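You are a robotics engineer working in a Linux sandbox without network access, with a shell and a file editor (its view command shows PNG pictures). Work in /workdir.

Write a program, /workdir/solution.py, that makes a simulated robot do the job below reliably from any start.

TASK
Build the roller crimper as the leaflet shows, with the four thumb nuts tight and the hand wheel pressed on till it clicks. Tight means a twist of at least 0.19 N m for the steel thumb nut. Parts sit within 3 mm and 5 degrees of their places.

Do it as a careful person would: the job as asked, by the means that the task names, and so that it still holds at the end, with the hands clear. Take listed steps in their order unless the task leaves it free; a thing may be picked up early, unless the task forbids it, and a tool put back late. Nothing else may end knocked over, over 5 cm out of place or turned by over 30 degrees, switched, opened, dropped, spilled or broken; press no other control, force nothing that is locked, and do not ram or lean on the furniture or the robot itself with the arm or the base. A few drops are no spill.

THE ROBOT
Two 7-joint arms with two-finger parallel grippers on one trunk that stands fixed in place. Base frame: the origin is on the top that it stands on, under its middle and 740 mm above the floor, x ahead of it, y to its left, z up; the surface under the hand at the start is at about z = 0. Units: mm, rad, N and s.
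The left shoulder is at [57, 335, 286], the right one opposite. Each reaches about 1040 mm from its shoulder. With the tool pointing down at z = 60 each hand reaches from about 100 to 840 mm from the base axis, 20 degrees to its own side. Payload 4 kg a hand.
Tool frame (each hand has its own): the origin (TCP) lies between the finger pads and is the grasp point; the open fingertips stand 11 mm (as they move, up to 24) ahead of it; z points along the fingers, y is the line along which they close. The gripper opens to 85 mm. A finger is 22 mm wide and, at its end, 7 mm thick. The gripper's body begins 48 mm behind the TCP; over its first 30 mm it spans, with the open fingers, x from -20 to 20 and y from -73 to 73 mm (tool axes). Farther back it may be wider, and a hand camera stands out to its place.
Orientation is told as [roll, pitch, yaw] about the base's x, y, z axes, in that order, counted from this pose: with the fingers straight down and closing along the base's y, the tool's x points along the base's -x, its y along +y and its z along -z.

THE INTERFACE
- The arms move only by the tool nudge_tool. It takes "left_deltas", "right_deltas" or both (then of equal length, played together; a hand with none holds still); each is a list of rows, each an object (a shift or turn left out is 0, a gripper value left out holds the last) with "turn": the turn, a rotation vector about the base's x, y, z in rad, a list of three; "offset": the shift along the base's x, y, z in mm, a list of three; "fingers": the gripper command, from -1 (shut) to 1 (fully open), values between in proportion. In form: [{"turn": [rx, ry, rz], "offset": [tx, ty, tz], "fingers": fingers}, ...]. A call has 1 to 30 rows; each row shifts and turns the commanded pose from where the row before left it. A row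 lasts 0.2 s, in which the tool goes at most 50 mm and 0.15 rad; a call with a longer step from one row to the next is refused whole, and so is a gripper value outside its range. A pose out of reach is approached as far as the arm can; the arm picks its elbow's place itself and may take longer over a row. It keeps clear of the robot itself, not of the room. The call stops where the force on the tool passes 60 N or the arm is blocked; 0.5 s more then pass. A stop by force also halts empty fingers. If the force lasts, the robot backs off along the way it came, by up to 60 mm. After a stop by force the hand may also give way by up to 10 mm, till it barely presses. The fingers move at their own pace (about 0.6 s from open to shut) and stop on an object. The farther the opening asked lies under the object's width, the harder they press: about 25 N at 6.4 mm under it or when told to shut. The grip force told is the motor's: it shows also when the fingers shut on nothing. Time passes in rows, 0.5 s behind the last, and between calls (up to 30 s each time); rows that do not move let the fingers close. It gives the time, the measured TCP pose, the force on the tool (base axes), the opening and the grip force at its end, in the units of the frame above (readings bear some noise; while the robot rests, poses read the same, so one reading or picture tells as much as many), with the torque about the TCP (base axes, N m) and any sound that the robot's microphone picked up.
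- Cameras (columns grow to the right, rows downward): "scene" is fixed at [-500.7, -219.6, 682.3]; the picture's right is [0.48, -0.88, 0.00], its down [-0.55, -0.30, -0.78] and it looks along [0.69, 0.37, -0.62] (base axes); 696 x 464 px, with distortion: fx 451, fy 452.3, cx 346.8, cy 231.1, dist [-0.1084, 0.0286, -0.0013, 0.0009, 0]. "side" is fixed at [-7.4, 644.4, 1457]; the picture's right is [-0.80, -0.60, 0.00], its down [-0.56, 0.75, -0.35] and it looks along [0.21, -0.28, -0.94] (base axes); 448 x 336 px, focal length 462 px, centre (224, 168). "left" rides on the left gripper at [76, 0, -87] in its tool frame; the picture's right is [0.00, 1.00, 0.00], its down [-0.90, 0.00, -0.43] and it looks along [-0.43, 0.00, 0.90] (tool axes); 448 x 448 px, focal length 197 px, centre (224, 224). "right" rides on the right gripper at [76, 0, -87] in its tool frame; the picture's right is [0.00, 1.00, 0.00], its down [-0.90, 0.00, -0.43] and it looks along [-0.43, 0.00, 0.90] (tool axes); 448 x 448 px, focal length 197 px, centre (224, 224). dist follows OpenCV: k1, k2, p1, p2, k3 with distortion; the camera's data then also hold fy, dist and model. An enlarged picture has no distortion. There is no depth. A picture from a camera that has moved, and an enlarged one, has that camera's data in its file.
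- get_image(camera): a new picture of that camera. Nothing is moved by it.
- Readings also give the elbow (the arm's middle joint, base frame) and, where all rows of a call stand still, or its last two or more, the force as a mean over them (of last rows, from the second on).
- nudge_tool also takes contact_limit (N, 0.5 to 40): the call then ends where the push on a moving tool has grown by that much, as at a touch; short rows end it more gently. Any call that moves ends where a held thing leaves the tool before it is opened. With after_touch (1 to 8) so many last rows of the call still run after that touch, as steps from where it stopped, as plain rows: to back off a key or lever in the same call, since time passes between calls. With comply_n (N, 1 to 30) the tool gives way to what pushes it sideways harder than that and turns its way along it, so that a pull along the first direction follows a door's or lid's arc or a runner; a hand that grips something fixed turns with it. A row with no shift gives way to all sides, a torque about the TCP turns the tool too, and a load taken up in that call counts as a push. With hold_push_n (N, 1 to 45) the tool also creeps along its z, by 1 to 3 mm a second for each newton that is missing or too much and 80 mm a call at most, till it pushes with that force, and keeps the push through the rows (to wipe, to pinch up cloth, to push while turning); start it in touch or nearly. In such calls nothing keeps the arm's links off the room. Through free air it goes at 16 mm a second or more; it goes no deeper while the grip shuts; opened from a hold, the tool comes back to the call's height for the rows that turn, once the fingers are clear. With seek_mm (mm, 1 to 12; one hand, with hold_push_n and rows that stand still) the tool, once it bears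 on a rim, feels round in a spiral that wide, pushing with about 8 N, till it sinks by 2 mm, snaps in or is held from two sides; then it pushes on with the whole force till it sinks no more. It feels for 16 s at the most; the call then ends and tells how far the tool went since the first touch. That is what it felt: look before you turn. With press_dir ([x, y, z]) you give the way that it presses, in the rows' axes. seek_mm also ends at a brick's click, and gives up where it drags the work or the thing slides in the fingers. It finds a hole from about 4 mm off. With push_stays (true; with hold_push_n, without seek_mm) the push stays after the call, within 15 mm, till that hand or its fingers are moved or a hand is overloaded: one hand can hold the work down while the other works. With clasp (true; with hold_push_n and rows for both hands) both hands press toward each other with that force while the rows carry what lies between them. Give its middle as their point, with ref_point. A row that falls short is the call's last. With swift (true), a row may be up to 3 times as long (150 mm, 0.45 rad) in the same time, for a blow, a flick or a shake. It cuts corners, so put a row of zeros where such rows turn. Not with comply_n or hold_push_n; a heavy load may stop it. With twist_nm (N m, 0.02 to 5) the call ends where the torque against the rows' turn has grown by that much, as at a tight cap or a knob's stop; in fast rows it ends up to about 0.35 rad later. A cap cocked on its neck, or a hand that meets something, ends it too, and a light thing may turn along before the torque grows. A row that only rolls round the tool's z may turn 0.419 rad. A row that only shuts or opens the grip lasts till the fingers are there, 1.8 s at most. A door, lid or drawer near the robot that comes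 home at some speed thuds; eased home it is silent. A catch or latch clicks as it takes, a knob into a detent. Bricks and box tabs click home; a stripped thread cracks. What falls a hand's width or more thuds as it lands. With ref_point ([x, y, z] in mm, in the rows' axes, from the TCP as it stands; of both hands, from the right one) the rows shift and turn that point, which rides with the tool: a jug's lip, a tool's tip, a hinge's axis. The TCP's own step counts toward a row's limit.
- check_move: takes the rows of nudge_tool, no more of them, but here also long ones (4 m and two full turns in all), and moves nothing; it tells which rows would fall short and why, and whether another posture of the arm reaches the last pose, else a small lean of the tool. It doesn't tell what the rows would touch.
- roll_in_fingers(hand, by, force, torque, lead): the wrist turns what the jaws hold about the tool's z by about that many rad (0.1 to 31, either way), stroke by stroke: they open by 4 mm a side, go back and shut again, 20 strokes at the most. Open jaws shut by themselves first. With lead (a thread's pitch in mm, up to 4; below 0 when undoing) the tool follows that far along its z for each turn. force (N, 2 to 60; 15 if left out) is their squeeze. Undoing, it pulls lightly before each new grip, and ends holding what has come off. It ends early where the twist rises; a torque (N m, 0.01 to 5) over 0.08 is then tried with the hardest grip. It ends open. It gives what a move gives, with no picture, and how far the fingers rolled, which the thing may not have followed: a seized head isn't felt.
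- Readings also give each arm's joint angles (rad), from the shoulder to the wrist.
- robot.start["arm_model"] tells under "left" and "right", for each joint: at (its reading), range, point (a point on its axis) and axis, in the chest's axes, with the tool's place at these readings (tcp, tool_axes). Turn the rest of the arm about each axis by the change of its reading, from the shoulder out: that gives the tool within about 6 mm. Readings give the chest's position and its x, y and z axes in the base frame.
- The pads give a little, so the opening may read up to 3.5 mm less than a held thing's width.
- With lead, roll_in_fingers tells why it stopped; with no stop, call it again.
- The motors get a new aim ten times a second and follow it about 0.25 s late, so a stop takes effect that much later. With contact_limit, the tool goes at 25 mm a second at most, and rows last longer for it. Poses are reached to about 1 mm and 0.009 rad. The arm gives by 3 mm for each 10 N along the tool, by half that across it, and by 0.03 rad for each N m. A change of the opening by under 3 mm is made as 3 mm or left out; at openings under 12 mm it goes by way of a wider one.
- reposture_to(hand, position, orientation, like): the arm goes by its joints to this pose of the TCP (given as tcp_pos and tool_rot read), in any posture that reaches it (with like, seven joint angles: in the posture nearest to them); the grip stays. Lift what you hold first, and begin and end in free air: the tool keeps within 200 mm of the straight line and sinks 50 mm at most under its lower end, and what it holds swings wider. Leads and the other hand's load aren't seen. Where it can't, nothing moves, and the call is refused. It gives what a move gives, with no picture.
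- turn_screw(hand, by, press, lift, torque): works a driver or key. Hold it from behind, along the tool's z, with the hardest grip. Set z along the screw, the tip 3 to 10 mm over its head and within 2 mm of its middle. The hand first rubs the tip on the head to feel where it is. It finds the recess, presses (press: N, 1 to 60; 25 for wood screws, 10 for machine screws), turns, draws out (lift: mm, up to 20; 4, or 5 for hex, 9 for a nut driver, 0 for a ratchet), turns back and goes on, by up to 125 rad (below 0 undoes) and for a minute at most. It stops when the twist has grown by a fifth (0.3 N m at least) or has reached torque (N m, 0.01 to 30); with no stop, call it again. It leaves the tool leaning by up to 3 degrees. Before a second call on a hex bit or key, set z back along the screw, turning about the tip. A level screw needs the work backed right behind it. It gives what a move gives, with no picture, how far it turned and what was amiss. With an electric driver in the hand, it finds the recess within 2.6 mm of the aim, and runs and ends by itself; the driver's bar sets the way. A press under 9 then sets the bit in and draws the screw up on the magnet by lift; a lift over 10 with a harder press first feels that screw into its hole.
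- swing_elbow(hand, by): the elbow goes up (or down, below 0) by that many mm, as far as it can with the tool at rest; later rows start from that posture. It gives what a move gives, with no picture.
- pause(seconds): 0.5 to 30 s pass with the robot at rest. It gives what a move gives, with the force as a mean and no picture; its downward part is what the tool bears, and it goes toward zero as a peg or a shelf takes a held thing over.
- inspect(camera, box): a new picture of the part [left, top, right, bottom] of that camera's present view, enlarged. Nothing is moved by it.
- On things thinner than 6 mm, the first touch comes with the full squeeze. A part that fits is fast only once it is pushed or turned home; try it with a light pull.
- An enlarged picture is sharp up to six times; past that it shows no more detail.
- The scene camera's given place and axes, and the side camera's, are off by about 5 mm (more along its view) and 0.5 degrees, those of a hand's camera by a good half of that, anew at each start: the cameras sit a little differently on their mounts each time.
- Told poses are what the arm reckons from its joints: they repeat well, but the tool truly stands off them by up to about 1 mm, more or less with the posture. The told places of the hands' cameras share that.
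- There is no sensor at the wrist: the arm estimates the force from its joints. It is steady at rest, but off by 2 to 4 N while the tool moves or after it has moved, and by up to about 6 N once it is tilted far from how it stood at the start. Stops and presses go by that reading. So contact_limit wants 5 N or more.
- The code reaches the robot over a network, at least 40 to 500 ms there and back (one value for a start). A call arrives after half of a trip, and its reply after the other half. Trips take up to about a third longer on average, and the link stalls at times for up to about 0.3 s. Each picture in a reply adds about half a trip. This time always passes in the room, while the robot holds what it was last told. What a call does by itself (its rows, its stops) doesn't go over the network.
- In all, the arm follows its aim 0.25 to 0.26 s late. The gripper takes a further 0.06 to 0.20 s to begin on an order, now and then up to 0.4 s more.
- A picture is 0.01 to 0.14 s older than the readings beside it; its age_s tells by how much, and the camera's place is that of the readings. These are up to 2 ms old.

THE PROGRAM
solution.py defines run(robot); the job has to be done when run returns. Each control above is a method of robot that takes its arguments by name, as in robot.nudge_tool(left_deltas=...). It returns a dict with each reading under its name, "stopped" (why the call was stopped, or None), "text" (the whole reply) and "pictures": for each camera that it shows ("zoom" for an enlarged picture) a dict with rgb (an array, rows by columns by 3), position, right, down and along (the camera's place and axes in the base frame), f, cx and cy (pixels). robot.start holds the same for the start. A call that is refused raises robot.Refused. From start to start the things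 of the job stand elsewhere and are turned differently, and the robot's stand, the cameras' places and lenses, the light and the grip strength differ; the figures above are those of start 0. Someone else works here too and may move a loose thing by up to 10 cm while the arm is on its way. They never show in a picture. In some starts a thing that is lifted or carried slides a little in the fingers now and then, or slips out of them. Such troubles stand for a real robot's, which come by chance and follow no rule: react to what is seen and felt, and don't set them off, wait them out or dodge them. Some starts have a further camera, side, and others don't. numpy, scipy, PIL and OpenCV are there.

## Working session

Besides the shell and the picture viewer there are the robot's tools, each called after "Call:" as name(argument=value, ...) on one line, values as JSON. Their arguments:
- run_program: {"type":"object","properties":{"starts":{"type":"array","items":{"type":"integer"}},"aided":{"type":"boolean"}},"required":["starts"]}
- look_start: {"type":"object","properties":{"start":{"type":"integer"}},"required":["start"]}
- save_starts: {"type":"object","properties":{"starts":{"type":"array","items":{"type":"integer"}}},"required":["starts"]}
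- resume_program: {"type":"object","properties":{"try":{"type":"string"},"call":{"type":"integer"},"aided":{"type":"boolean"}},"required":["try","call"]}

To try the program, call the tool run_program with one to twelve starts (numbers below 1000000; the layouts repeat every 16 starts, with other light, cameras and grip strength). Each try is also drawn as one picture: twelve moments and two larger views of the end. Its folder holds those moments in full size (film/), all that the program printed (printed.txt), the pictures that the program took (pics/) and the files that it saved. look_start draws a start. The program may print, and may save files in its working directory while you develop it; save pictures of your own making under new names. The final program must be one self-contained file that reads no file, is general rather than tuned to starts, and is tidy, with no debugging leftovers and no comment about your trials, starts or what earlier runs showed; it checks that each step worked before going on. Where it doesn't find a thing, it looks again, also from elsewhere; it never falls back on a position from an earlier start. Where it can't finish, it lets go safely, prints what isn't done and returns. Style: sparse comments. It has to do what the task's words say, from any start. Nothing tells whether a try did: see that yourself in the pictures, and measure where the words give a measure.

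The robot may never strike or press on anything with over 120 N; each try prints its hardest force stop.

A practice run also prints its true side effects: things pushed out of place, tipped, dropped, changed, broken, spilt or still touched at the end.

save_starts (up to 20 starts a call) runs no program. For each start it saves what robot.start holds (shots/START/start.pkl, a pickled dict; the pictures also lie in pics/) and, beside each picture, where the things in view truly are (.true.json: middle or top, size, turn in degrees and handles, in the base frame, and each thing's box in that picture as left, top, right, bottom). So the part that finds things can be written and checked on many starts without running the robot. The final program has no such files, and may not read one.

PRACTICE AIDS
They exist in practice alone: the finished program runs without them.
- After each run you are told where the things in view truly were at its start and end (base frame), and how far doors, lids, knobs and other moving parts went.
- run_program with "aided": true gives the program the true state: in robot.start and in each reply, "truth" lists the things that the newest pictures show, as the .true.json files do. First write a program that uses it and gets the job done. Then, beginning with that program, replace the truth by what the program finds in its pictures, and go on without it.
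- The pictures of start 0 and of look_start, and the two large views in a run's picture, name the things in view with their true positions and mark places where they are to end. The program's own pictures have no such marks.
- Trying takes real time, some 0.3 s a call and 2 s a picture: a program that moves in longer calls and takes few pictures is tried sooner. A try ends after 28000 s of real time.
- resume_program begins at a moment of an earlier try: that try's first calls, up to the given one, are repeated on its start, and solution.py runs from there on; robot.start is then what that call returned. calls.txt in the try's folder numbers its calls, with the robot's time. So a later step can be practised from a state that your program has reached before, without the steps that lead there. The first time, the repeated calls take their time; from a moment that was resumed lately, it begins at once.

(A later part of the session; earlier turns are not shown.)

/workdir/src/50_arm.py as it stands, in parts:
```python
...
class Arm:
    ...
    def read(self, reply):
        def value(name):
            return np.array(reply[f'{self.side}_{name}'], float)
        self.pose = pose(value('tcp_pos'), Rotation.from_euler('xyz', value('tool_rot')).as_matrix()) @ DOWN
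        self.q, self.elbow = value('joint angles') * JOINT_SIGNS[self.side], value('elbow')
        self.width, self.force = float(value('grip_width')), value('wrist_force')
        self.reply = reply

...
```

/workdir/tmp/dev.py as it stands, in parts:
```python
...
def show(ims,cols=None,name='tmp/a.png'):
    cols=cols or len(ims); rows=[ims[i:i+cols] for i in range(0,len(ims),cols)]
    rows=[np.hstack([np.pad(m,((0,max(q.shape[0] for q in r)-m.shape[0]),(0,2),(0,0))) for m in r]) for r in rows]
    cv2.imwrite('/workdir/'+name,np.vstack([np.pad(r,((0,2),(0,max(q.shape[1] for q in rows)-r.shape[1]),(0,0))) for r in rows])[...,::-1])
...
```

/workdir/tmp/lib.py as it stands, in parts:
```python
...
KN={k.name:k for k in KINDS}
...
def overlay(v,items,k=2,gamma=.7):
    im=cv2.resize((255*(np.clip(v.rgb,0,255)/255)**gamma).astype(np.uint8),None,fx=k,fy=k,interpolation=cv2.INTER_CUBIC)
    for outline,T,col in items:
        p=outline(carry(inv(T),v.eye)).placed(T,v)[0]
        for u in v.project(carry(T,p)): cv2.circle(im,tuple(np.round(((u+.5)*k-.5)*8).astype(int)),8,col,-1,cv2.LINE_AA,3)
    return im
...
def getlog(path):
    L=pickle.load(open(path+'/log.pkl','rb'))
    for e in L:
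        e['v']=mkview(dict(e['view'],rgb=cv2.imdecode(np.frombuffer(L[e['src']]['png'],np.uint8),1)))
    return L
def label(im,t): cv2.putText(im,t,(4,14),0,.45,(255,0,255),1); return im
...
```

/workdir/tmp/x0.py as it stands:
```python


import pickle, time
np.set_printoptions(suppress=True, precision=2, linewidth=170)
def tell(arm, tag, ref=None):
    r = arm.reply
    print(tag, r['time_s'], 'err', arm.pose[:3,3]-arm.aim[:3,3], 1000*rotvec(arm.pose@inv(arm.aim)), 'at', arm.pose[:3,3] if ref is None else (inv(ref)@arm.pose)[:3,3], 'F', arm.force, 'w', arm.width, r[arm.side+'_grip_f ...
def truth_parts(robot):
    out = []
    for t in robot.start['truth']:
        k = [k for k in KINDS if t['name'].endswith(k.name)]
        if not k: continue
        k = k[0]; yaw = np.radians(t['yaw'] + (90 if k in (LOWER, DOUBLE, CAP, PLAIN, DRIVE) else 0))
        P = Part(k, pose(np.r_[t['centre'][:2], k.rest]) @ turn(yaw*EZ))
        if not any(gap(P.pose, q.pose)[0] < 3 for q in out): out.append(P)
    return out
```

Call:
run_program(starts=[0,1,3,4,6,7,9,10,11,12,13,14])

```text
start 0: the program ran to its end; ended at 514 s after 202 calls; force stops 0; side effects: none; picture: runs/025_start0/film.png
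truly, at the start (base frame, mm): lower bearing block middle [84.0, 67.0, 13.0], turned 91.0 degrees; lower bearing block middle [289.0, -310.0, 13.0], turned -86.0 degrees; plain roller middle [482.0, 266.0, 23.0], turned -135.0 degrees; double bearing block middle [210.0, -29.0, 15.0], turned -49.0 degrees; double bearing block middle [181.0, 153.0, 15.0], turned 70.0 degrees; drive roller middle [585.0, 280.0, 23.0], turned -133.0 degrees; bearing cap middle [484.0, 67.0, 14.0], turned 143.0 degrees; bearing cap middle [56.0, -150.0, 14.0], turned -1.0 degrees; spring bush middle [22.0, 163.0, 8.0], turned -7.0 degrees; spring bush middle [37.0, -245.0, 8.0], turned 126.0 degrees; spring bush middle [-53.0, -183.0, 8.0], turned -48.0 degrees; spring bush middle [95.0, -37.0, 8.0], turned -28.0 degrees; feed table middle [475.0, 500.0, 20.0], turned -133.0 degrees; depth stop middle [732.0, 396.0, 26.0], turned 54.0 degrees; steel thumb nut middle [-96.0, 0.0, 7.0], turned -41.0 degrees; steel thumb nut middle [-72.0, 105.0, 7.0], turned -161.0 degrees
truly, at the end (base frame, mm): lower bearing block middle [452.0, 215.0, 23.0], turned -135.0 degrees; lower bearing block middle [280.0, 42.0, 23.0], turned -135.0 degrees; plain roller middle [367.0, 130.0, 35.0], turned -45.0 degrees; double bearing block middle [281.0, 42.0, 51.0], turned 45.0 degrees; double bearing block middle [452.0, 215.0, 51.0], turned 45.0 degrees; drive roller middle [359.0, 122.0, 65.0], turned 135.0 degrees; bearing cap middle [279.0, 43.0, 80.0], turned -135.0 degrees; bearing cap middle [70.0, -150.0, 9.0], turned -110.0 degrees; spring bush middle [22.0, 163.0, 8.0], turned -7.0 degrees; spring bush middle [37.0, -245.0, 8.0], turned 126.0 degrees; spring bush middle [-53.0, -183.0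, 8.0], turned -48.0 degrees; spring bush middle [95.0, -37.0, 8.0], turned -28.0 degrees; feed table middle [475.0, 500.0, 20.0], turned -133.0 degrees; depth stop middle [732.0, 396.0, 26.0], turned 54.0 degrees; steel thumb nut middle [-96.0, 0.0, 7.0], turned -41.0 degrees; steel thumb nut middle [-72.0, 105.0, 7.0], turned -161.0 degrees
Trying again: the right arm finds no free way.
Trying again: the bearing cap slipped out of the fingers.
FAILED TypeError("can't multiply sequence by non-int of type 'numpy.bool'")

start 1: the program ran to its end; ended at 515 s after 303 calls; force stops 0; side effects: none; picture: runs/025_start1/film.png
truly, at the start (base frame, mm): lower bearing block middle [493.0, 192.0, 13.0], turned -171.0 degrees; lower bearing block middle [487.0, -26.0, 13.0], turned -2.0 degrees; plain roller middle [364.0, 346.0, 23.0], turned -86.0 degrees; double bearing block middle [160.0, -135.0, 15.0], turned 165.0 degrees; double bearing block middle [173.0, 96.0, 15.0], turned 105.0 degrees; drive roller middle [432.0, 420.0, 23.0], turned -87.0 degrees; bearing cap middle [95.0, -236.0, 14.0], turned 163.0 degrees; bearing cap middle [412.0, -176.0, 14.0], turned 1.0 degrees; spring bush middle [410.0, -81.0, 8.0], turned 32.0 degrees; spring bush middle [221.0, -267.0, 8.0], turned 122.0 degrees; spring bush middle [491.0, 61.0, 8.0], turned 50.0 degrees; spring bush middle [508.0, -356.0, 8.0], turned 9.0 degrees; feed table middle [349.0, 525.0, 20.0], turned 179.0 degrees; depth stop middle [487.0, 658.0, 26.0], turned 18.0 degrees; steel thumb nut middle [310.0, -255.0, 7.0], turned 159.0 degrees; steel thumb nut middle [432.0, -382.0, 7.0], turned -37.0 degrees
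truly, at the end (base frame, mm): lower bearing block middle [369.0, 28.0, 23.0], turned 90.0 degrees; lower bearing block middle [368.0, 272.0, 23.0], turned 90.0 degrees; plain roller middle [369.0, 149.0, 35.0], turned -180.0 degrees; double bearing block middle [368.0, 271.0, 51.0], turned -90.0 degrees; double bearing block middle [368.0, 28.0, 51.0], turned 90.0 degrees; drive roller middle [369.0, 140.0, 65.0], turned -180.0 degrees; bearing cap middle [368.0, 28.0, 80.0], turned 90.0 degrees; bearing cap middle [368.0, 272.0, 80.0], turned 90.0 degrees; spring bush middle [394.0, 28.0, 102.0], turned -167.0 degrees; spring bush middle [491.0, 61.0, 8.0], turned 50.0 degrees; spring bush middle [343.0, 28.0, 102.0], turned 63.0 degrees; feed table middle [349.0, 525.0, 20.0], turned 179.0 degrees; depth stop middle [487.0, 658.0, 26.0], turned 18.0 degrees; steel thumb nut middle [310.0, -255.0, 7.0], turned 159.0 degrees; steel thumb nut middle [432.0, -382.0, 7.0], turned -37.0 degrees; steel thumb nut middle [330.0, -354.0, 7.0], turned 6.0 degrees
FAILED TypeError("can't multiply sequence by non-int of type 'numpy.bool'")

start 3: the program ran to its end; ended at 133 s after 43 calls; force stops 0; side effects: none; picture: runs/025_start3/film.png
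truly, at the start (base frame, mm): lower bearing block middle [163.0, -280.0, 13.0], turned 25.0 degrees; lower bearing block middle [113.0, -30.0, 13.0], turned -93.0 degrees; plain roller middle [266.0, 344.0, 23.0], turned -98.0 degrees; double bearing block middle [105.0, 144.0, 15.0], turned -138.0 degrees; double bearing block middle [386.0, -286.0, 15.0], turned -32.0 degrees; drive roller middle [318.0, 417.0, 23.0], turned -93.0 degrees; bearing cap middle [133.0, -181.0, 14.0], turned -69.0 degrees; bearing cap middle [544.0, -116.0, 14.0], turned -123.0 degrees; spring bush middle [291.0, -79.0, 8.0], turned 105.0 degrees; spring bush middle [245.0, -69.0, 8.0], turned -33.0 degrees; spring bush middle [60.0, -260.0, 8.0], turned -76.0 degrees; spring bush middle [460.0, -164.0, 8.0], turned 16.0 degrees; feed table middle [211.0, 633.0, 20.0], turned -177.0 degrees; depth stop middle [113.0, 496.0, 26.0], turned -2.0 degrees; steel thumb nut middle [36.0, -177.0, 7.0], turned 112.0 degrees; steel thumb nut middle [342.0, -65.0, 7.0], turned -98.0 degrees
truly, at the end (base frame, mm): lower bearing block middle [163.0, -280.0, 13.0], turned 25.0 degrees; lower bearing block middle [159.0, -77.0, 9.0], turned 70.0 degrees; plain roller middle [266.0, 344.0, 23.0], turned -98.0 degrees; double bearing block middle [105.0, 144.0, 15.0], turned -138.0 degrees; double bearing block middle [386.0, -286.0, 15.0], turned -32.0 degrees; drive roller middle [318.0, 417.0, 23.0], turned -93.0 degrees; bearing cap middle [133.0, -181.0, 14.0], turned -69.0 degrees; bearing cap middle [544.0, -116.0, 14.0], turned -123.0 degrees; spring bush middle [291.0, -79.0, 8.0], turned 105.0 degrees; spring bush middle [245.0, -69.0, 8.0], turned -33.0 degrees; spring bush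 middle [60.0, -260.0, 8.0], turned -76.0 degrees; spring bush middle [460.0, -164.0, 8.0], turned 16.0 degrees; feed table middle [211.0, 633.0, 20.0], turned -177.0 degrees; depth stop middle [113.0, 496.0, 26.0], turned -2.0 degrees; steel thumb nut middle [36.0, -177.0, 7.0], turned 112.0 degrees; steel thumb nut middle [342.0, -65.0, 7.0], turned -98.0 degrees
Trying again: the lower bearing block slipped out of the fingers.
FAILED TypeError("can't multiply sequence by non-int of type 'numpy.bool'")

start 4: the program ran to its end; ended at 574 s after 326 calls; force stops 0; side effects: none; picture: runs/025_start4/film.png
truly, at the start (base frame, mm): lower bearing block middle [132.0, -208.0, 13.0], turned -21.0 degrees; lower bearing block middle [196.0, 63.0, 13.0], turned 57.0 degrees; plain roller middle [377.0, 340.0, 23.0], turned -90.0 degrees; double bearing block middle [548.0, -314.0, 15.0], turned 39.0 degrees; double bearing block middle [582.0, -186.0, 15.0], turned -47.0 degrees; drive roller middle [422.0, 434.0, 23.0], turned -88.0 degrees; bearing cap middle [483.0, -231.0, 14.0], turned -178.0 degrees; bearing cap middle [189.0, -59.0, 14.0], turned 50.0 degrees; spring bush middle [496.0, 106.0, 8.0], turned -47.0 degrees; spring bush middle [345.0, -154.0, 8.0], turned 69.0 degrees; spring bush middle [165.0, -306.0, 8.0], turned -150.0 degrees; spring bush middle [299.0, -96.0, 8.0], turned 161.0 degrees; feed table middle [368.0, 492.0, 20.0], turned 0.0 degrees; depth stop middle [351.0, 598.0, 26.0], turned -18.0 degrees; steel thumb nut middle [376.0, -43.0, 7.0], turned -153.0 degrees; steel thumb nut middle [243.0, -147.0, 7.0], turned 136.0 degrees
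truly, at the end (base frame, mm): lower bearing block middle [368.0, 29.0, 23.0], turned -90.0 degrees; plain roller middle [369.0, 149.0, 35.0], turned -180.0 degrees; double bearing block middle [368.0, 272.0, 51.0], turned 90.0 degrees; double bearing block middle [368.0, 28.0, 51.0], turned -90.0 degrees; drive roller middle [369.0, 140.0, 65.0], turned 180.0 degrees; bearing cap middle [368.0, 28.0, 80.0], turned 90.0 degrees; bearing cap middle [368.0, 271.0, 80.0], turned 90.0 degrees; spring bush middle [343.0, 272.0, 102.0], turned -77.0 degrees; feed table middle [368.0, 492.0, 20.0], turned 0.0 degrees; depth stop middle [351.0, 598.0, 26.0], turned -18.0 degrees; steel thumb nut middle [343.0, 28.0, 123.0], turned -143.0 degrees; steel thumb nut middle [343.0, 272.0, 123.0], turned -175.0 degrees; steel thumb nut middle [393.0, 272.0, 123.0], turned -34.0 degrees; steel thumb nut middle [393.0, 28.0, 123.0], turned -122.0 degrees; hand wheel middle [395.0, -235.0, 30.0], turned -81.0 degrees; wheel rest middle [395.0, -235.0, 6.0], turned 6.0 degrees
FAILED TypeError("can't multiply sequence by non-int of type 'numpy.bool'")

start 6: the program ran to its end; ended at 367 s after 158 calls; force stops 0; side effects: none; picture: runs/025_start6/film.png
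truly, at the start (base frame, mm): lower bearing block middle [92.0, 139.0, 13.0], turned -82.0 degrees; lower bearing block middle [185.0, 238.0, 13.0], turned 39.0 degrees; plain roller middle [479.0, 304.0, 23.0], turned -137.0 degrees; double bearing block middle [106.0, -172.0, 15.0], turned 96.0 degrees; double bearing block middle [158.0, -44.0, 15.0], turned 130.0 degrees; drive roller middle [597.0, 274.0, 23.0], turned -139.0 degrees; bearing cap middle [-118.0, -45.0, 14.0], turned 31.0 degrees; bearing cap middle [301.0, -257.0, 14.0], turned 67.0 degrees; spring bush middle [275.0, -31.0, 8.0], turned -99.0 degrees; spring bush middle [252.0, -288.0, 8.0], turned -41.0 degrees; spring bush middle [255.0, -199.0, 8.0], turned -140.0 degrees; spring bush middle [372.0, -20.0, 8.0], turned -81.0 degrees; feed table middle [591.0, 371.0, 20.0], turned -42.0 degrees; depth stop middle [724.0, 399.0, 26.0], turned -107.0 degrees; steel thumb nut middle [4.0, 173.0, 7.0], turned 156.0 degrees; steel thumb nut middle [83.0, -92.0, 7.0], turned -174.0 degrees
truly, at the end (base frame, mm): lower bearing block middle [280.0, 42.0, 23.0], turned 45.0 degrees; lower bearing block middle [453.0, 215.0, 23.0], turned 45.0 degrees; plain roller middle [367.0, 130.0, 35.0], turned -45.0 degrees; double bearing block middle [453.0, 215.0, 51.0], turned -135.0 degrees; double bearing block middle [280.0, 43.0, 51.0], turned -135.0 degrees; drive roller middle [360.0, 122.0, 65.0], turned 135.0 degrees; bearing cap middle [-118.0, -45.0, 14.0], turned 31.0 degrees; bearing cap middle [291.0, -291.0, 9.0], turned 6.0 degrees; spring bush middle [275.0, -31.0, 8.0], turned -99.0 degrees; spring bush middle [244.0, -294.0, 8.0], turned -43.0 degrees; spring bush middle [255.0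, -199.0, 8.0], turned -140.0 degrees; spring bush middle [372.0, -20.0, 8.0], turned -81.0 degrees; feed table middle [591.0, 371.0, 20.0], turned -42.0 degrees; depth stop middle [724.0, 399.0, 26.0], turned -107.0 degrees; steel thumb nut middle [4.0, 173.0, 7.0], turned 156.0 degrees; steel thumb nut middle [83.0, -92.0, 7.0], turned -174.0 degrees
Trying again: the bearing cap slipped out of the fingers.
FAILED TypeError("can't multiply sequence by non-int of type 'numpy.bool'")

start 7: the program ran to its end; ended at 828 s after 430 calls; force stops 0; side effects: none; picture: runs/025_start7/film.png
truly, at the start (base frame, mm): lower bearing block middle [219.0, 0.0, 13.0], turned -171.0 degrees; lower bearing block middle [132.0, 245.0, 13.0], turned 138.0 degrees; plain roller middle [309.0, 393.0, 23.0], turned -90.0 degrees; double bearing block middle [440.0, 149.0, 15.0], turned 151.0 degrees; double bearing block middle [4.0, -113.0, 15.0], turned -152.0 degrees; drive roller middle [366.0, 460.0, 23.0], turned -93.0 degrees; bearing cap middle [174.0, -328.0, 14.0], turned -142.0 degrees; bearing cap middle [227.0, -96.0, 14.0], turned -19.0 degrees; spring bush middle [531.0, -59.0, 8.0], turned 161.0 degrees; spring bush middle [434.0, 346.0, 8.0], turned -32.0 degrees; spring bush middle [372.0, -72.0, 8.0], turned 175.0 degrees; spring bush middle [475.0, -80.0, 8.0], turned -10.0 degrees; feed table middle [343.0, 540.0, 20.0], turned -13.0 degrees; depth stop middle [336.0, 650.0, 26.0], turned -148.0 degrees; steel thumb nut middle [438.0, 73.0, 7.0], turned 95.0 degrees; steel thumb nut middle [234.0, -370.0, 7.0], turned 69.0 degrees
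truly, at the end (base frame, mm): lower bearing block middle [318.0, 77.0, 23.0], turned -90.0 degrees; lower bearing block middle [318.0, 323.0, 23.0], turned 90.0 degrees; plain roller middle [319.0, 200.0, 35.0], turned 180.0 degrees; double bearing block middle [318.0, 78.0, 51.0], turned 90.0 degrees; double bearing block middle [318.0, 323.0, 51.0], turned -90.0 degrees; drive roller middle [318.0, 192.0, 65.0], turned 180.0 degrees; bearing cap middle [318.0, 77.0, 80.0], turned -90.0 degrees; bearing cap middle [318.0, 323.0, 80.0], turned 90.0 degrees; spring bush middle [293.0, 322.0, 102.0], turned -126.0 degrees; spring bush middle [343.0, 322.0, 102.0], turned -41.0 degrees; spring bush middle [343.0, 78.0, 102.0], turned -176.0 degrees; spring bush middle [293.0, 78.0, 102.0], turned -21.0 degrees; feed table middle [264.0, 199.0, 30.0], turned -90.0 degrees; depth stop middle [364.0, 200.0, 36.0], turned 90.0 degrees; steel thumb nut middle [343.0, 78.0, 123.0], turned 103.0 degrees; steel thumb nut middle [343.0, 322.0, 123.0], turned 139.0 degrees
DONE

start 9: the program ran to its end; ended at 738 s after 414 calls; force stops 0; side effects: none; picture: runs/025_start9/film.png
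truly, at the start (base frame, mm): lower bearing block middle [297.0, -382.0, 13.0], turned -154.0 degrees; lower bearing block middle [445.0, -266.0, 13.0], turned -140.0 degrees; plain roller middle [288.0, 351.0, 23.0], turned -94.0 degrees; double bearing block middle [219.0, 12.0, 15.0], turned -104.0 degrees; double bearing block middle [484.0, 77.0, 15.0], turned 164.0 degrees; drive roller middle [388.0, 421.0, 23.0], turned -90.0 degrees; bearing cap middle [192.0, -219.0, 14.0], turned -8.0 degrees; bearing cap middle [313.0, -169.0, 14.0], turned 117.0 degrees; spring bush middle [341.0, -100.0, 8.0], turned 47.0 degrees; spring bush middle [291.0, -78.0, 8.0], turned -3.0 degrees; spring bush middle [627.0, -204.0, 8.0], turned -126.0 degrees; spring bush middle [388.0, -344.0, 8.0], turned -166.0 degrees; feed table middle [495.0, 480.0, 20.0], turned -4.0 degrees; depth stop middle [522.0, 601.0, 26.0], turned 6.0 degrees; steel thumb nut middle [164.0, -322.0, 7.0], turned 81.0 degrees; steel thumb nut middle [336.0, -39.0, 7.0], turned 159.0 degrees
truly, at the end (base frame, mm): lower bearing block middle [368.0, 272.0, 23.0], turned -90.0 degrees; lower bearing block middle [368.0, 28.0, 23.0], turned -90.0 degrees; plain roller middle [368.0, 149.0, 35.0], turned -180.0 degrees; double bearing block middle [368.0, 273.0, 51.0], turned -90.0 degrees; double bearing block middle [368.0, 28.0, 51.0], turned 90.0 degrees; drive roller middle [369.0, 140.0, 65.0], turned 180.0 degrees; bearing cap middle [368.0, 273.0, 80.0], turned 90.0 degrees; bearing cap middle [368.0, 28.0, 80.0], turned 90.0 degrees; spring bush middle [392.0, 28.0, 102.0], turned 53.0 degrees; spring bush middle [393.0, 272.0, 102.0], turned 48.0 degrees; spring bush middle [343.0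, 272.0, 102.0], turned -77.0 degrees; spring bush middle [343.0, 28.0, 102.0], turned -114.0 degrees; feed table middle [314.0, 150.0, 30.0], turned -90.0 degrees; depth stop middle [413.0, 150.0, 36.0], turned -90.0 degrees; steel thumb nut middle [343.0, 272.0, 123.0], turned 92.0 degrees; steel thumb nut middle [393.0, 28.0, 123.0], turned -120.0 degrees
Trying again: the drive roller slipped out of the fingers.
DONE

start 10: the program ran to its end; ended at 230 s after 104 calls; force stops 0; side effects: none; picture: runs/025_start10/film.png
truly, at the start (base frame, mm): lower bearing block middle [185.0, 181.0, 13.0], turned 119.0 degrees; lower bearing block middle [404.0, -240.0, 13.0], turned 18.0 degrees; plain roller middle [350.0, 344.0, 23.0], turned -82.0 degrees; double bearing block middle [68.0, -112.0, 15.0], turned -109.0 degrees; double bearing block middle [606.0, -113.0, 15.0], turned -105.0 degrees; drive roller middle [416.0, 428.0, 23.0], turned -95.0 degrees; bearing cap middle [428.0, -125.0, 14.0], turned 177.0 degrees; bearing cap middle [472.0, -11.0, 14.0], turned -11.0 degrees; spring bush middle [451.0, -235.0, 8.0], turned -1.0 degrees; spring bush middle [229.0, -288.0, 8.0], turned 97.0 degrees; spring bush middle [502.0, -289.0, 8.0], turned -161.0 degrees; spring bush middle [366.0, -52.0, 8.0], turned -102.0 degrees; feed table middle [280.0, 514.0, 20.0], turned -14.0 degrees; depth stop middle [200.0, 624.0, 26.0], turned -6.0 degrees; steel thumb nut middle [563.0, -171.0, 7.0], turned 88.0 degrees; steel thumb nut middle [238.0, -32.0, 7.0], turned 151.0 degrees
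truly, at the end (base frame, mm): lower bearing block middle [368.0, 27.0, 23.0], turned 90.0 degrees; lower bearing block middle [369.0, 271.0, 23.0], turned 90.0 degrees; plain roller middle [368.0, 150.0, 36.0], turned 180.0 degrees; double bearing block middle [368.0, 272.0, 51.0], turned -90.0 degrees; double bearing block middle [606.0, -113.0, 15.0], turned -105.0 degrees; drive roller middle [416.0, 428.0, 23.0], turned -95.0 degrees; bearing cap middle [428.0, -125.0, 14.0], turned 177.0 degrees; bearing cap middle [472.0, -11.0, 14.0], turned -11.0 degrees; spring bush middle [451.0, -235.0, 8.0], turned -1.0 degrees; spring bush middle [229.0, -288.0, 8.0], turned 97.0 degrees; spring bush middle [502.0, -289.0, 8.0], turned -161.0 degrees; spring bush middle [366.0, -52.0, 8.0], turned -102.0 degrees; feed table middle [280.0, 514.0, 20.0], turned -14.0 degrees; depth stop middle [200.0, 624.0, 26.0], turned -6.0 degrees; steel thumb nut middle [563.0, -171.0, 7.0], turned 88.0 degrees; steel thumb nut middle [238.0, -32.0, 7.0], turned 151.0 degrees
FAILED TypeError("can't multiply sequence by non-int of type 'numpy.bool'")

start 11: the program ran to its end; ended at 722 s after 363 calls; force stops 0; side effects: none; picture: runs/025_start11/film.png
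truly, at the start (base frame, mm): lower bearing block middle [146.0, 205.0, 13.0], turned 41.0 degrees; lower bearing block middle [334.0, 19.0, 13.0], turned 83.0 degrees; plain roller middle [302.0, 389.0, 23.0], turned -84.0 degrees; double bearing block middle [237.0, -34.0, 15.0], turned 158.0 degrees; double bearing block middle [121.0, 111.0, 15.0], turned -79.0 degrees; drive roller middle [286.0, 466.0, 23.0], turned -87.0 degrees; bearing cap middle [232.0, -141.0, 14.0], turned 59.0 degrees; bearing cap middle [439.0, -236.0, 14.0], turned 158.0 degrees; spring bush middle [451.0, 233.0, 8.0], turned -18.0 degrees; spring bush middle [442.0, 62.0, 8.0], turned 31.0 degrees; spring bush middle [491.0, -273.0, 8.0], turned 129.0 degrees; spring bush middle [445.0, -20.0, 8.0], turned -84.0 degrees; feed table middle [337.0, 577.0, 20.0], turned -158.0 degrees; depth stop middle [278.0, 731.0, 26.0], turned 176.0 degrees; steel thumb nut middle [207.0, -252.0, 7.0], turned 136.0 degrees; steel thumb nut middle [66.0, -188.0, 7.0], turned -60.0 degrees
truly, at the end (base frame, mm): lower bearing block middle [319.0, 78.0, 23.0], turned 90.0 degrees; lower bearing block middle [317.0, 322.0, 23.0], turned 90.0 degrees; plain roller middle [318.0, 200.0, 35.0], turned 0.0 degrees; double bearing block middle [319.0, 78.0, 51.0], turned 90.0 degrees; double bearing block middle [317.0, 323.0, 51.0], turned -90.0 degrees; drive roller middle [318.0, 191.0, 65.0], turned -180.0 degrees; bearing cap middle [319.0, 78.0, 80.0], turned 90.0 degrees; bearing cap middle [318.0, 322.0, 80.0], turned -90.0 degrees; spring bush middle [343.0, 323.0, 102.0], turned 52.0 degrees; spring bush middle [343.0, 78.0, 102.0], turned 40.0 degrees; spring bush middle [294.0, 78.0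, 102.0], turned 179.0 degrees; spring bush middle [292.0, 322.0, 102.0], turned -14.0 degrees; feed table middle [337.0, 577.0, 20.0], turned -158.0 degrees; depth stop middle [278.0, 731.0, 26.0], turned 176.0 degrees; steel thumb nut middle [293.0, 78.0, 123.0], turned 167.0 degrees; steel thumb nut middle [343.0, 322.0, 123.0], turned -10.0 degrees
Trying again: the plain roller slipped out of the fingers.
Trying again: the thumb nut slipped out of the fingers.
Trying again: the thumb nut slipped out of the fingers.
Trying again: no thumb nut is found within reach.
FAILED TypeError("can't multiply sequence by non-int of type 'numpy.bool'")

start 12: the program ran to its end; ended at 738 s after 372 calls; force stops 0; side effects: none; picture: runs/025_start12/film.png
truly, at the start (base frame, mm): lower bearing block middle [178.0, 109.0, 13.0], turned 24.0 degrees; lower bearing block middle [469.0, -39.0, 13.0], turned 65.0 degrees; plain roller middle [384.0, 353.0, 23.0], turned -92.0 degrees; double bearing block middle [462.0, -99.0, 15.0], turned -72.0 degrees; double bearing block middle [106.0, -133.0, 15.0], turned 77.0 degrees; drive roller middle [358.0, 405.0, 23.0], turned -90.0 degrees; bearing cap middle [607.0, -235.0, 14.0], turned 93.0 degrees; bearing cap middle [253.0, -207.0, 14.0], turned 140.0 degrees; spring bush middle [361.0, -196.0, 8.0], turned -178.0 degrees; spring bush middle [315.0, -321.0, 8.0], turned -160.0 degrees; spring bush middle [205.0, -283.0, 8.0], turned -130.0 degrees; spring bush middle [272.0, -53.0, 8.0], turned 156.0 degrees; feed table middle [450.0, 501.0, 20.0], turned 14.0 degrees; depth stop middle [261.0, 595.0, 26.0], turned -10.0 degrees; steel thumb nut middle [262.0, -296.0, 7.0], turned -124.0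 degrees; steel thumb nut middle [198.0, 3.0, 7.0], turned -11.0 degrees
truly, at the end (base frame, mm): lower bearing block middle [368.0, 28.0, 23.0], turned -90.0 degrees; lower bearing block middle [368.0, 273.0, 23.0], turned 90.0 degrees; plain roller middle [368.0, 150.0, 35.0], turned 180.0 degrees; double bearing block middle [367.0, 28.0, 51.0], turned -90.0 degrees; double bearing block middle [368.0, 273.0, 51.0], turned 90.0 degrees; drive roller middle [368.0, 142.0, 65.0], turned 180.0 degrees; bearing cap middle [367.0, 28.0, 80.0], turned 90.0 degrees; bearing cap middle [368.0, 273.0, 80.0], turned -90.0 degrees; spring bush middle [343.0, 273.0, 102.0], turned -132.0 degrees; spring bush middle [392.0, 28.0, 102.0], turned -131.0 degrees; spring bush middle [343.0, 28.0, 102.0], turned -102.0 degrees; spring bush middle [393.0, 273.0, 102.0], turned -156.0 degrees; feed table middle [314.0, 150.0, 30.0], turned -90.0 degrees; depth stop middle [413.0, 151.0, 36.0], turned -90.0 degrees; steel thumb nut middle [343.0, 28.0, 123.0], turned -93.0 degrees; steel thumb nut middle [343.0, 272.0, 123.0], turned -21.0 degrees
DONE

start 13: the program ran to its end; ended at 780 s after 445 calls; force stops 0; side effects: none; picture: runs/025_start13/film.png
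truly, at the start (base frame, mm): lower bearing block middle [165.0, 293.0, 13.0], turned 150.0 degrees; lower bearing block middle [233.0, 5.0, 13.0], turned -114.0 degrees; plain roller middle [333.0, 414.0, 23.0], turned -90.0 degrees; double bearing block middle [247.0, -178.0, 15.0], turned -146.0 degrees; double bearing block middle [181.0, 91.0, 15.0], turned -116.0 degrees; drive roller middle [249.0, 491.0, 23.0], turned -97.0 degrees; bearing cap middle [15.0, -109.0, 14.0], turned 58.0 degrees; bearing cap middle [95.0, -145.0, 14.0], turned -43.0 degrees; spring bush middle [367.0, -91.0, 8.0], turned 33.0 degrees; spring bush middle [353.0, -47.0, 8.0], turned -68.0 degrees; spring bush middle [421.0, 54.0, 8.0], turned 144.0 degrees; spring bush middle [382.0, -299.0, 8.0], turned 34.0 degrees; feed table middle [175.0, 572.0, 20.0], turned 178.0 degrees; depth stop middle [440.0, 626.0, 26.0], turned 161.0 degrees; steel thumb nut middle [414.0, -226.0, 7.0], turned -179.0 degrees; steel thumb nut middle [360.0, 1.0, 7.0], turned 117.0 degrees
truly, at the end (base frame, mm): lower bearing block middle [318.0, 322.0, 23.0], turned -90.0 degrees; lower bearing block middle [318.0, 78.0, 23.0], turned -90.0 degrees; plain roller middle [318.0, 200.0, 35.0], turned -180.0 degrees; double bearing block middle [318.0, 78.0, 51.0], turned -90.0 degrees; double bearing block middle [318.0, 323.0, 51.0], turned -90.0 degrees; drive roller middle [318.0, 193.0, 65.0], turned -180.0 degrees; bearing cap middle [318.0, 323.0, 80.0], turned 90.0 degrees; bearing cap middle [318.0, 78.0, 80.0], turned 90.0 degrees; spring bush middle [293.0, 78.0, 102.0], turned 64.0 degrees; spring bush middle [343.0, 78.0, 102.0], turned -57.0 degrees; spring bush middle [343.0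, 322.0, 102.0], turned 173.0 degrees; spring bush middle [293.0, 322.0, 102.0], turned 103.0 degrees; feed table middle [264.0, 200.0, 30.0], turned 90.0 degrees; depth stop middle [490.0, 652.0, 9.0], turned 160.0 degrees; steel thumb nut middle [343.0, 322.0, 123.0], turned -129.0 degrees; steel thumb nut middle [343.0, 78.0, 123.0], turned 128.0 degrees
Trying again: the double bearing block does not go on.
Trying again: the depth stop slipped out of the fingers.
Trying again: the depth stop slipped out of the fingers.
FAILED TypeError("can't multiply sequence by non-int of type 'numpy.bool'")

start 14: the program ran to its end; ended at 798 s after 435 calls; force stops 0; side effects: none; picture: runs/025_start14/film.png
truly, at the start (base frame, mm): lower bearing block middle [478.0, -264.0, 13.0], turned 94.0 degrees; lower bearing block middle [240.0, 184.0, 13.0], turned 102.0 degrees; plain roller middle [362.0, 361.0, 23.0], turned -91.0 degrees; double bearing block middle [399.0, -373.0, 15.0], turned 138.0 degrees; double bearing block middle [430.0, -200.0, 15.0], turned -81.0 degrees; drive roller middle [397.0, 425.0, 23.0], turned -88.0 degrees; bearing cap middle [533.0, -182.0, 14.0], turned -141.0 degrees; bearing cap middle [80.0, -220.0, 14.0], turned -2.0 degrees; spring bush middle [490.0, -91.0, 8.0], turned 90.0 degrees; spring bush middle [194.0, 119.0, 8.0], turned -30.0 degrees; spring bush middle [484.0, 222.0, 8.0], turned -18.0 degrees; spring bush middle [373.0, -112.0, 8.0], turned 121.0 degrees; feed table middle [394.0, 504.0, 20.0], turned -2.0 degrees; depth stop middle [219.0, 583.0, 26.0], turned 72.0 degrees; steel thumb nut middle [367.0, -38.0, 7.0], turned 104.0 degrees; steel thumb nut middle [316.0, -113.0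, 7.0], turned 41.0 degrees
truly, at the end (base frame, mm): lower bearing block middle [368.0, 28.0, 23.0], turned 90.0 degrees; lower bearing block middle [368.0, 272.0, 23.0], turned 90.0 degrees; plain roller middle [368.0, 149.0, 35.0], turned -180.0 degrees; double bearing block middle [367.0, 273.0, 51.0], turned 90.0 degrees; double bearing block middle [368.0, 29.0, 51.0], turned -90.0 degrees; drive roller middle [368.0, 143.0, 65.0], turned -180.0 degrees; bearing cap middle [368.0, 273.0, 80.0], turned -90.0 degrees; bearing cap middle [368.0, 28.0, 80.0], turned -90.0 degrees; spring bush middle [393.0, 29.0, 102.0], turned 100.0 degrees; spring bush middle [343.0, 272.0, 102.0], turned -41.0 degrees; spring bush middle [343.0, 28.0, 102.0], turned -27.0 degrees; spring bush middle [393.0, 272.0, 102.0], turned -174.0 degrees; feed table middle [314.0, 150.0, 30.0], turned -90.0 degrees; depth stop middle [219.0, 583.0, 26.0], turned 72.0 degrees; steel thumb nut middle [393.0, 28.0, 123.0], turned 166.0 degrees; steel thumb nut middle [393.0, 272.0, 123.0], turned 92.0 degrees
Trying again: the feed table slipped out of the fingers.
FAILED TypeError("can't multiply sequence by non-int of type 'numpy.bool'")
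```

```bash
cd /workdir; for s in 0 3 6 9 11 13 14; do echo "== $s"; grep -B4 -A2 "slipped\|does not go" runs/025_start$s/log.txt | cut -c1-135 | sed 's/stopped in row.*//' ; done
```

```text
== 0
   measure 42 1.0
   fitted 43 0.99 [ 0.48 -0.97]
   shut 444.8 err [-0.1  0.2  1.2] [-2.  2. -3.] z 42.9 F [-0.4 -1.1  1.5] w 18.0  
   STOP 448.5 err [0. 0. 0.] [ 0.  0. -0.] z 127.3 F [-0.4 -1.5 -0.5] w 0.0 
Trying again: the bearing cap slipped out of the fingers.
   round 44 [('bearing ', [483.0, 65.0], np.float64(0.91)), ('bearing ', [70.0, -153.0], np.float64(0.76))]
## bearing cap call 179 t 452.2
== 3
   measure 0 0.85
   fitted 1 0.86 [-0.58  0.05]
   shut 120.1 err [ 0.2 -0.1  1. ] [-4. -3. -2.] z 38.7 F [-0.3 -0.6  0.1] w 17.9  
   STOP 125.1 err [0. 0. 0.] [ 0. -0.  0.] z 172.8 F [-1.3 -0.5 -1.3] w 0.0 
Trying again: the lower bearing block slipped out of the fingers.
   round 2 [('lower be', [159.0, -77.0], np.float64(0.93)), ('lower be', [163.0, -282.0], np.float64(0.9))]
## lower bearing block call 41 t 128.5
== 6
   measure 38 1.0
   fitted 39 1.0 [0.13 0.19]
   shut 355.3 err [ 0.2  0.3 -0. ] [ 2. -1.  6.] z 41.7 F [1.5 0.3 1.2] w 18.1  
   STOP 358.5 err [0. 0. 0.] [-0.  0. -0.] z 124.1 F [ 1.  -0.1 -0.9] w 0.0 
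Trying again: the bearing cap slipped out of the fingers.
   round 40 [('bearing ', [-121.0, -47.0], np.float64(1.0)), ('bearing ', [292.0, -293.0], np.float64(0.87))]
## bearing cap call 156 t 362.3
== 9
   measure 37 0.99
   fitted 38 0.68 [4.84 4.3 ]
   shut 314.2 err [ 0.2 -0.5  0.4] [ 2. -3.  1.] z 39.5 F [-2.2 -0.9  0.4] w 29.2  
   STOP 316.7 err [0. 0. 0.] [ 0. -0.  0.] z 142.3 F [-1.6 -0.3 -0.7] w 0.0 
Trying again: the drive roller slipped out of the fingers.
   round 39 [('drive ro', [379.0, 417.0], np.float64(0.97))]
## drive roller call 142 t 319.4
== 11
   measure 14 0.94
   fitted 15 0.7 [0.21 0.17]
   shut 235.4 err [-0.1 -0.3  0.2] [-2. -1.  2.] z 40.3 F [ 0.2 -0.4 -1.3] w 29.1  
   STOP 238.0 err [0. 0. 0.] [0. 0. 0.] z 137.5 F [-0.3 -1.8 -1.4] w 0.0 
Trying again: the plain roller slipped out of the fingers.
   round 16 [('plain ro', [309.0, 385.0], np.float64(0.92))]
## plain roller call 104 t 241.2
--
   measure 89 0.86
   fitted 90 0.78 [ 1.66 -3.34]
   shut 615.6 err [ 0.3 -0.3  0.6] [-0. -0. -3.] z 27.0 F [-0.4  0.3 -0.1] w 24.8  
   STOP 619.0 err [0. 0. 0.] [-0.  0.  0.] z 108.8 F [-0.6  0.8 -2.1] w 0.0 
Trying again: the thumb nut slipped out of the fingers.
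   round 91 [('thumb nu', [392.0, -262.0], np.float64(0.85)), ('thumb nu', [65.0, -189.0], np.float64(0.83))]
## thumb nut call 319 t 622.6
--
   measure 92 0.86
   fitted 93 0.76 [1.85 3.13]
   shut 638.0 err [ 0.1 -0.2 -0.2] [-4.  2.  4.] z 26.2 F [ 0.2  0.9 -0.1] w 24.8  
   STOP 644.8 err [0. 0. 0.] [-0. -0. -0.] z 175.1 F [ 0.  -0.5 -2.5] w 0.0 
Trying again: the thumb nut slipped out of the fingers.
   round 94 [('thumb nu', [65.0, -189.0], np.float64(0.83)), ('thumb nu', [334.0, 46.0], np.float64(0.62))]
## thumb nut call 331 t 647.5
== 13
     on [ 0.01 -0.76 75.43] 308.1 err [0. 0. 0.] [ 0. -0.  0.] z 154.5 F [ 0.6 -2.7 -3.1] w 18.2 
     push [-0.06 -0.82 75.43] 310.0 err [0. 0. 0.] [-0. -0. -0.] z 154.5 F [-0.2 -2.1  6.1] w 18.2  
   STOP 314.7 err [0. 0. 0.] [0. 0. 0.] z 83.3 F [ 1.2 -0.8 -1.2] w 18.2 
     on [ 0.11 -0.58  4.23] 314.7 err [0. 0. 0.] [0. 0. 0.] z 83.3 F [ 1.2 -0.8 -1.2] w 18.2 
Trying again: the double bearing block does not go on.
## double bearing block call 156 t 319.2
   in hand 25 0.95 [ 0.31  0.23 -4.06] [-1.51 -4.45 -2.34]
--
   measure 119 0.99
   fitted 120 1.0 [-1.32 -0.46]
   shut 749.8 err [-0.5 -0.1 -0.3] [-1.  3.  4.] z 59.9 F [2.1 0.7 0.1] w 18.2  
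   STOP 752.4 err [0. 0. 0.] [-0. -0.  0.] z 184.3 F [ 1.8 -1.1 -0.6] w 0.0 
Trying again: the depth stop slipped out of the fingers.
   round 121 [('depth st', [444.0, 634.0], np.float64(0.98))]
## depth stop call 428 t 753.9
--
   measure 122 0.96
   fitted 123 1.0 [0.52 1.79]
   shut 763.0 err [ 0.9 -0.2  0.5] [-0. -1.  4.] z 62.4 F [ 1.6 -0.2  1.4] w 18.2  
   STOP 765.9 err [0. 0. 0.] [-0. -0. -0.] z 187.8 F [ 2.6 -0.3 -0.8] w 0.0 
Trying again: the depth stop slipped out of the fingers.
   round 124 [('depth st', [500.0, 659.0], np.float64(0.53))]
## depth stop call 443 t 775.3
== 14
   measure 112 0.84
   fitted 113 1.0 [0.37 0.55]
   shut 699.5 err [0.2 0.5 1. ] [ 2. -5.  4.] z 52.0 F [-1.4  1.4  1.5] w 36.0  
   STOP 711.2 err [0. 0. 0.] [ 0. -0.  0.] z 112.7 F [-1.2  1.3 -0.4] w 0.0 
Trying again: the feed table slipped out of the fingers.
   round 114 []
## feed table call 433 t 795.1
```

View /workdir/runs/025_start14/film.png

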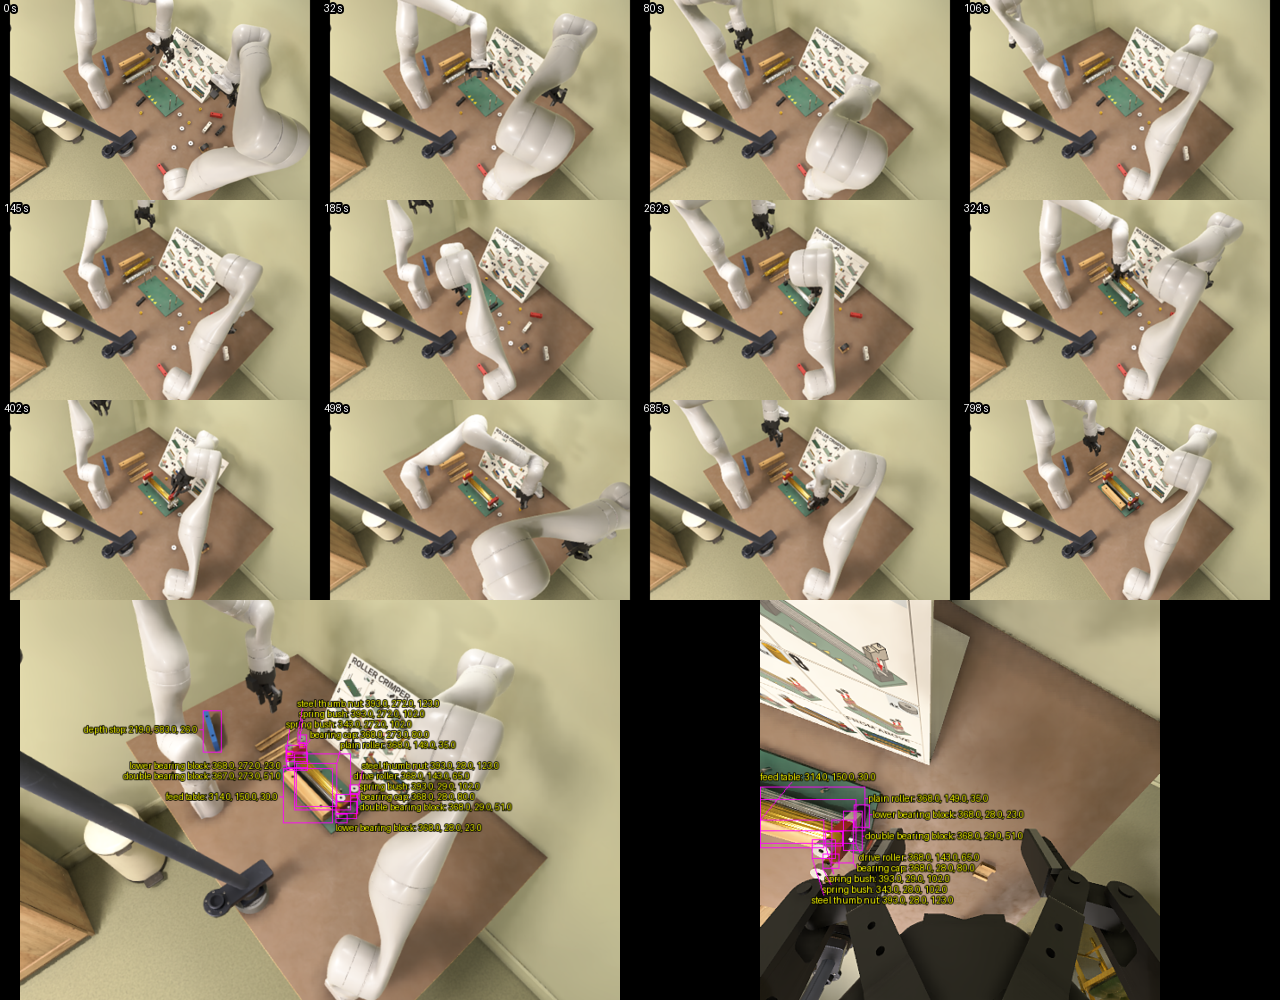

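```bash
cd /workdir && for s in 1 4 10 11; do echo "== $s"; grep -B7 "Traceback" runs/025_start$s/log.txt | cut -c1-150; done; cat > tmp/v4.py <<'EOF'
# usage: v4.py size cols run:idx ... (negative idx allowed)
exec(open('/workdir/tmp/lib.py').read())
ims=[]; n=int(sys.argv[1]); C={}
for a in sys.argv[3:]:
    r,i=a.split(':'); L=C.setdefault(r,None) or getlog(glob.glob(f'/workdir/runs/{r}')[0]); C[r]=L; e=L[int(i)]
    ims.append(label(overlay(e['v'],[(KN[e['kind']].outline if e['kind'] else plate_outline,e['T'],(0,255,0))] if e['T'] is not None else [],n/e['v'].size[0],.85),f"{a} {e['tag']}"))
show(ims,int(sys.argv[2]))
EOF
python3 tmp/v4.py 360 4 025_start1:-1 025_start4:-1 025_start10:-1 025_start11:94 025_start11:95 025_start11:-1 025_start0:-1 025_start3:-1 025_start6:-1 025_start13:124 025_start13:-1 025_start11:91
```

```text
== 1
   slid 70 0.58 [-0.47  0.81  0.39] [-3.36  1.39  0.  ]
   plate 71 0.99 [ 1.06 -0.66] [-4.15]
   insert 0.0 0.0 left [-0.3  -0.58 -0.17] 509.2 err [-0.1 -0.2  1. ] [7. 2. 4.] z 120.9 F [-0.1  1.   4.9] w 15.2  
   confirm 72 0.74 [ 1.81 -0.74  0.55] [ 1.55 -0.05 -0.  ]
## spring bush call 301 t 511.5
plan spring bush left [ 226. -256.] 0.1 0.0 30 True
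   measure 73 []
Traceback (most recent call last):
== 4
plan hand wheel left [ 394. -237.] 0.8 0.1 60.2 True
   measure 101 0.5
   fitted 102 0.6 [ 1.5  -0.22]
   round 103 [('hand whe', [393.0, -240.0], np.float64(0.7))]
plan hand wheel right [ 393. -240.] 2.05 0.1 60.2 True
   measure 104 0.65
   fitted 105 0.4 [ 4.78 -1.04]
Traceback (most recent call last):
== 10
   slid 21 0.98 [ 0.07 -1.05 -0.77] [-1.37 -2.9  -2.34]
   plate 22 1.0 [-1.31 -0.15] [-8.38]
   insert 0.0 0.0 left [-0.36 -0.02 -0.7 ] 220.1 err [ 0.9 -0.9  0.9] [ 3. -1.  1.] z 79.1 F [ 0.1 -1.3  3.9] w 18.2  
   confirm 23 0.97 [ 0.94  1.41 -0.76] [ 0.27  6.29 -8.24]
## double bearing block call 101 t 222.9
plan double bearing block right [ 606. -112.] 9.5 0.4 84 False
   measure 24 []
Traceback (most recent call last):
== 11
   insert 0.0 0.0 left [ 0.3  -0.75  6.63] 683.0 err [0. 0. 0.] [-0.  0.  0.] z 143.4 F [ 2.  -1.   0.8] w 23.9 stopped in row 7 (left hand): the forc
   confirm 100 0.69 [0.21 0.12 5.71] [-8.08  0.68 -0.  ]
## thumb nut call 349 t 685.3
Trying again: no thumb nut is found within reach.
## thumb nut call 349 t 685.3
plan thumb nut left [419. 146.] 0.99 0.0 39 True
   measure 101 []
Traceback (most recent call last):
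```

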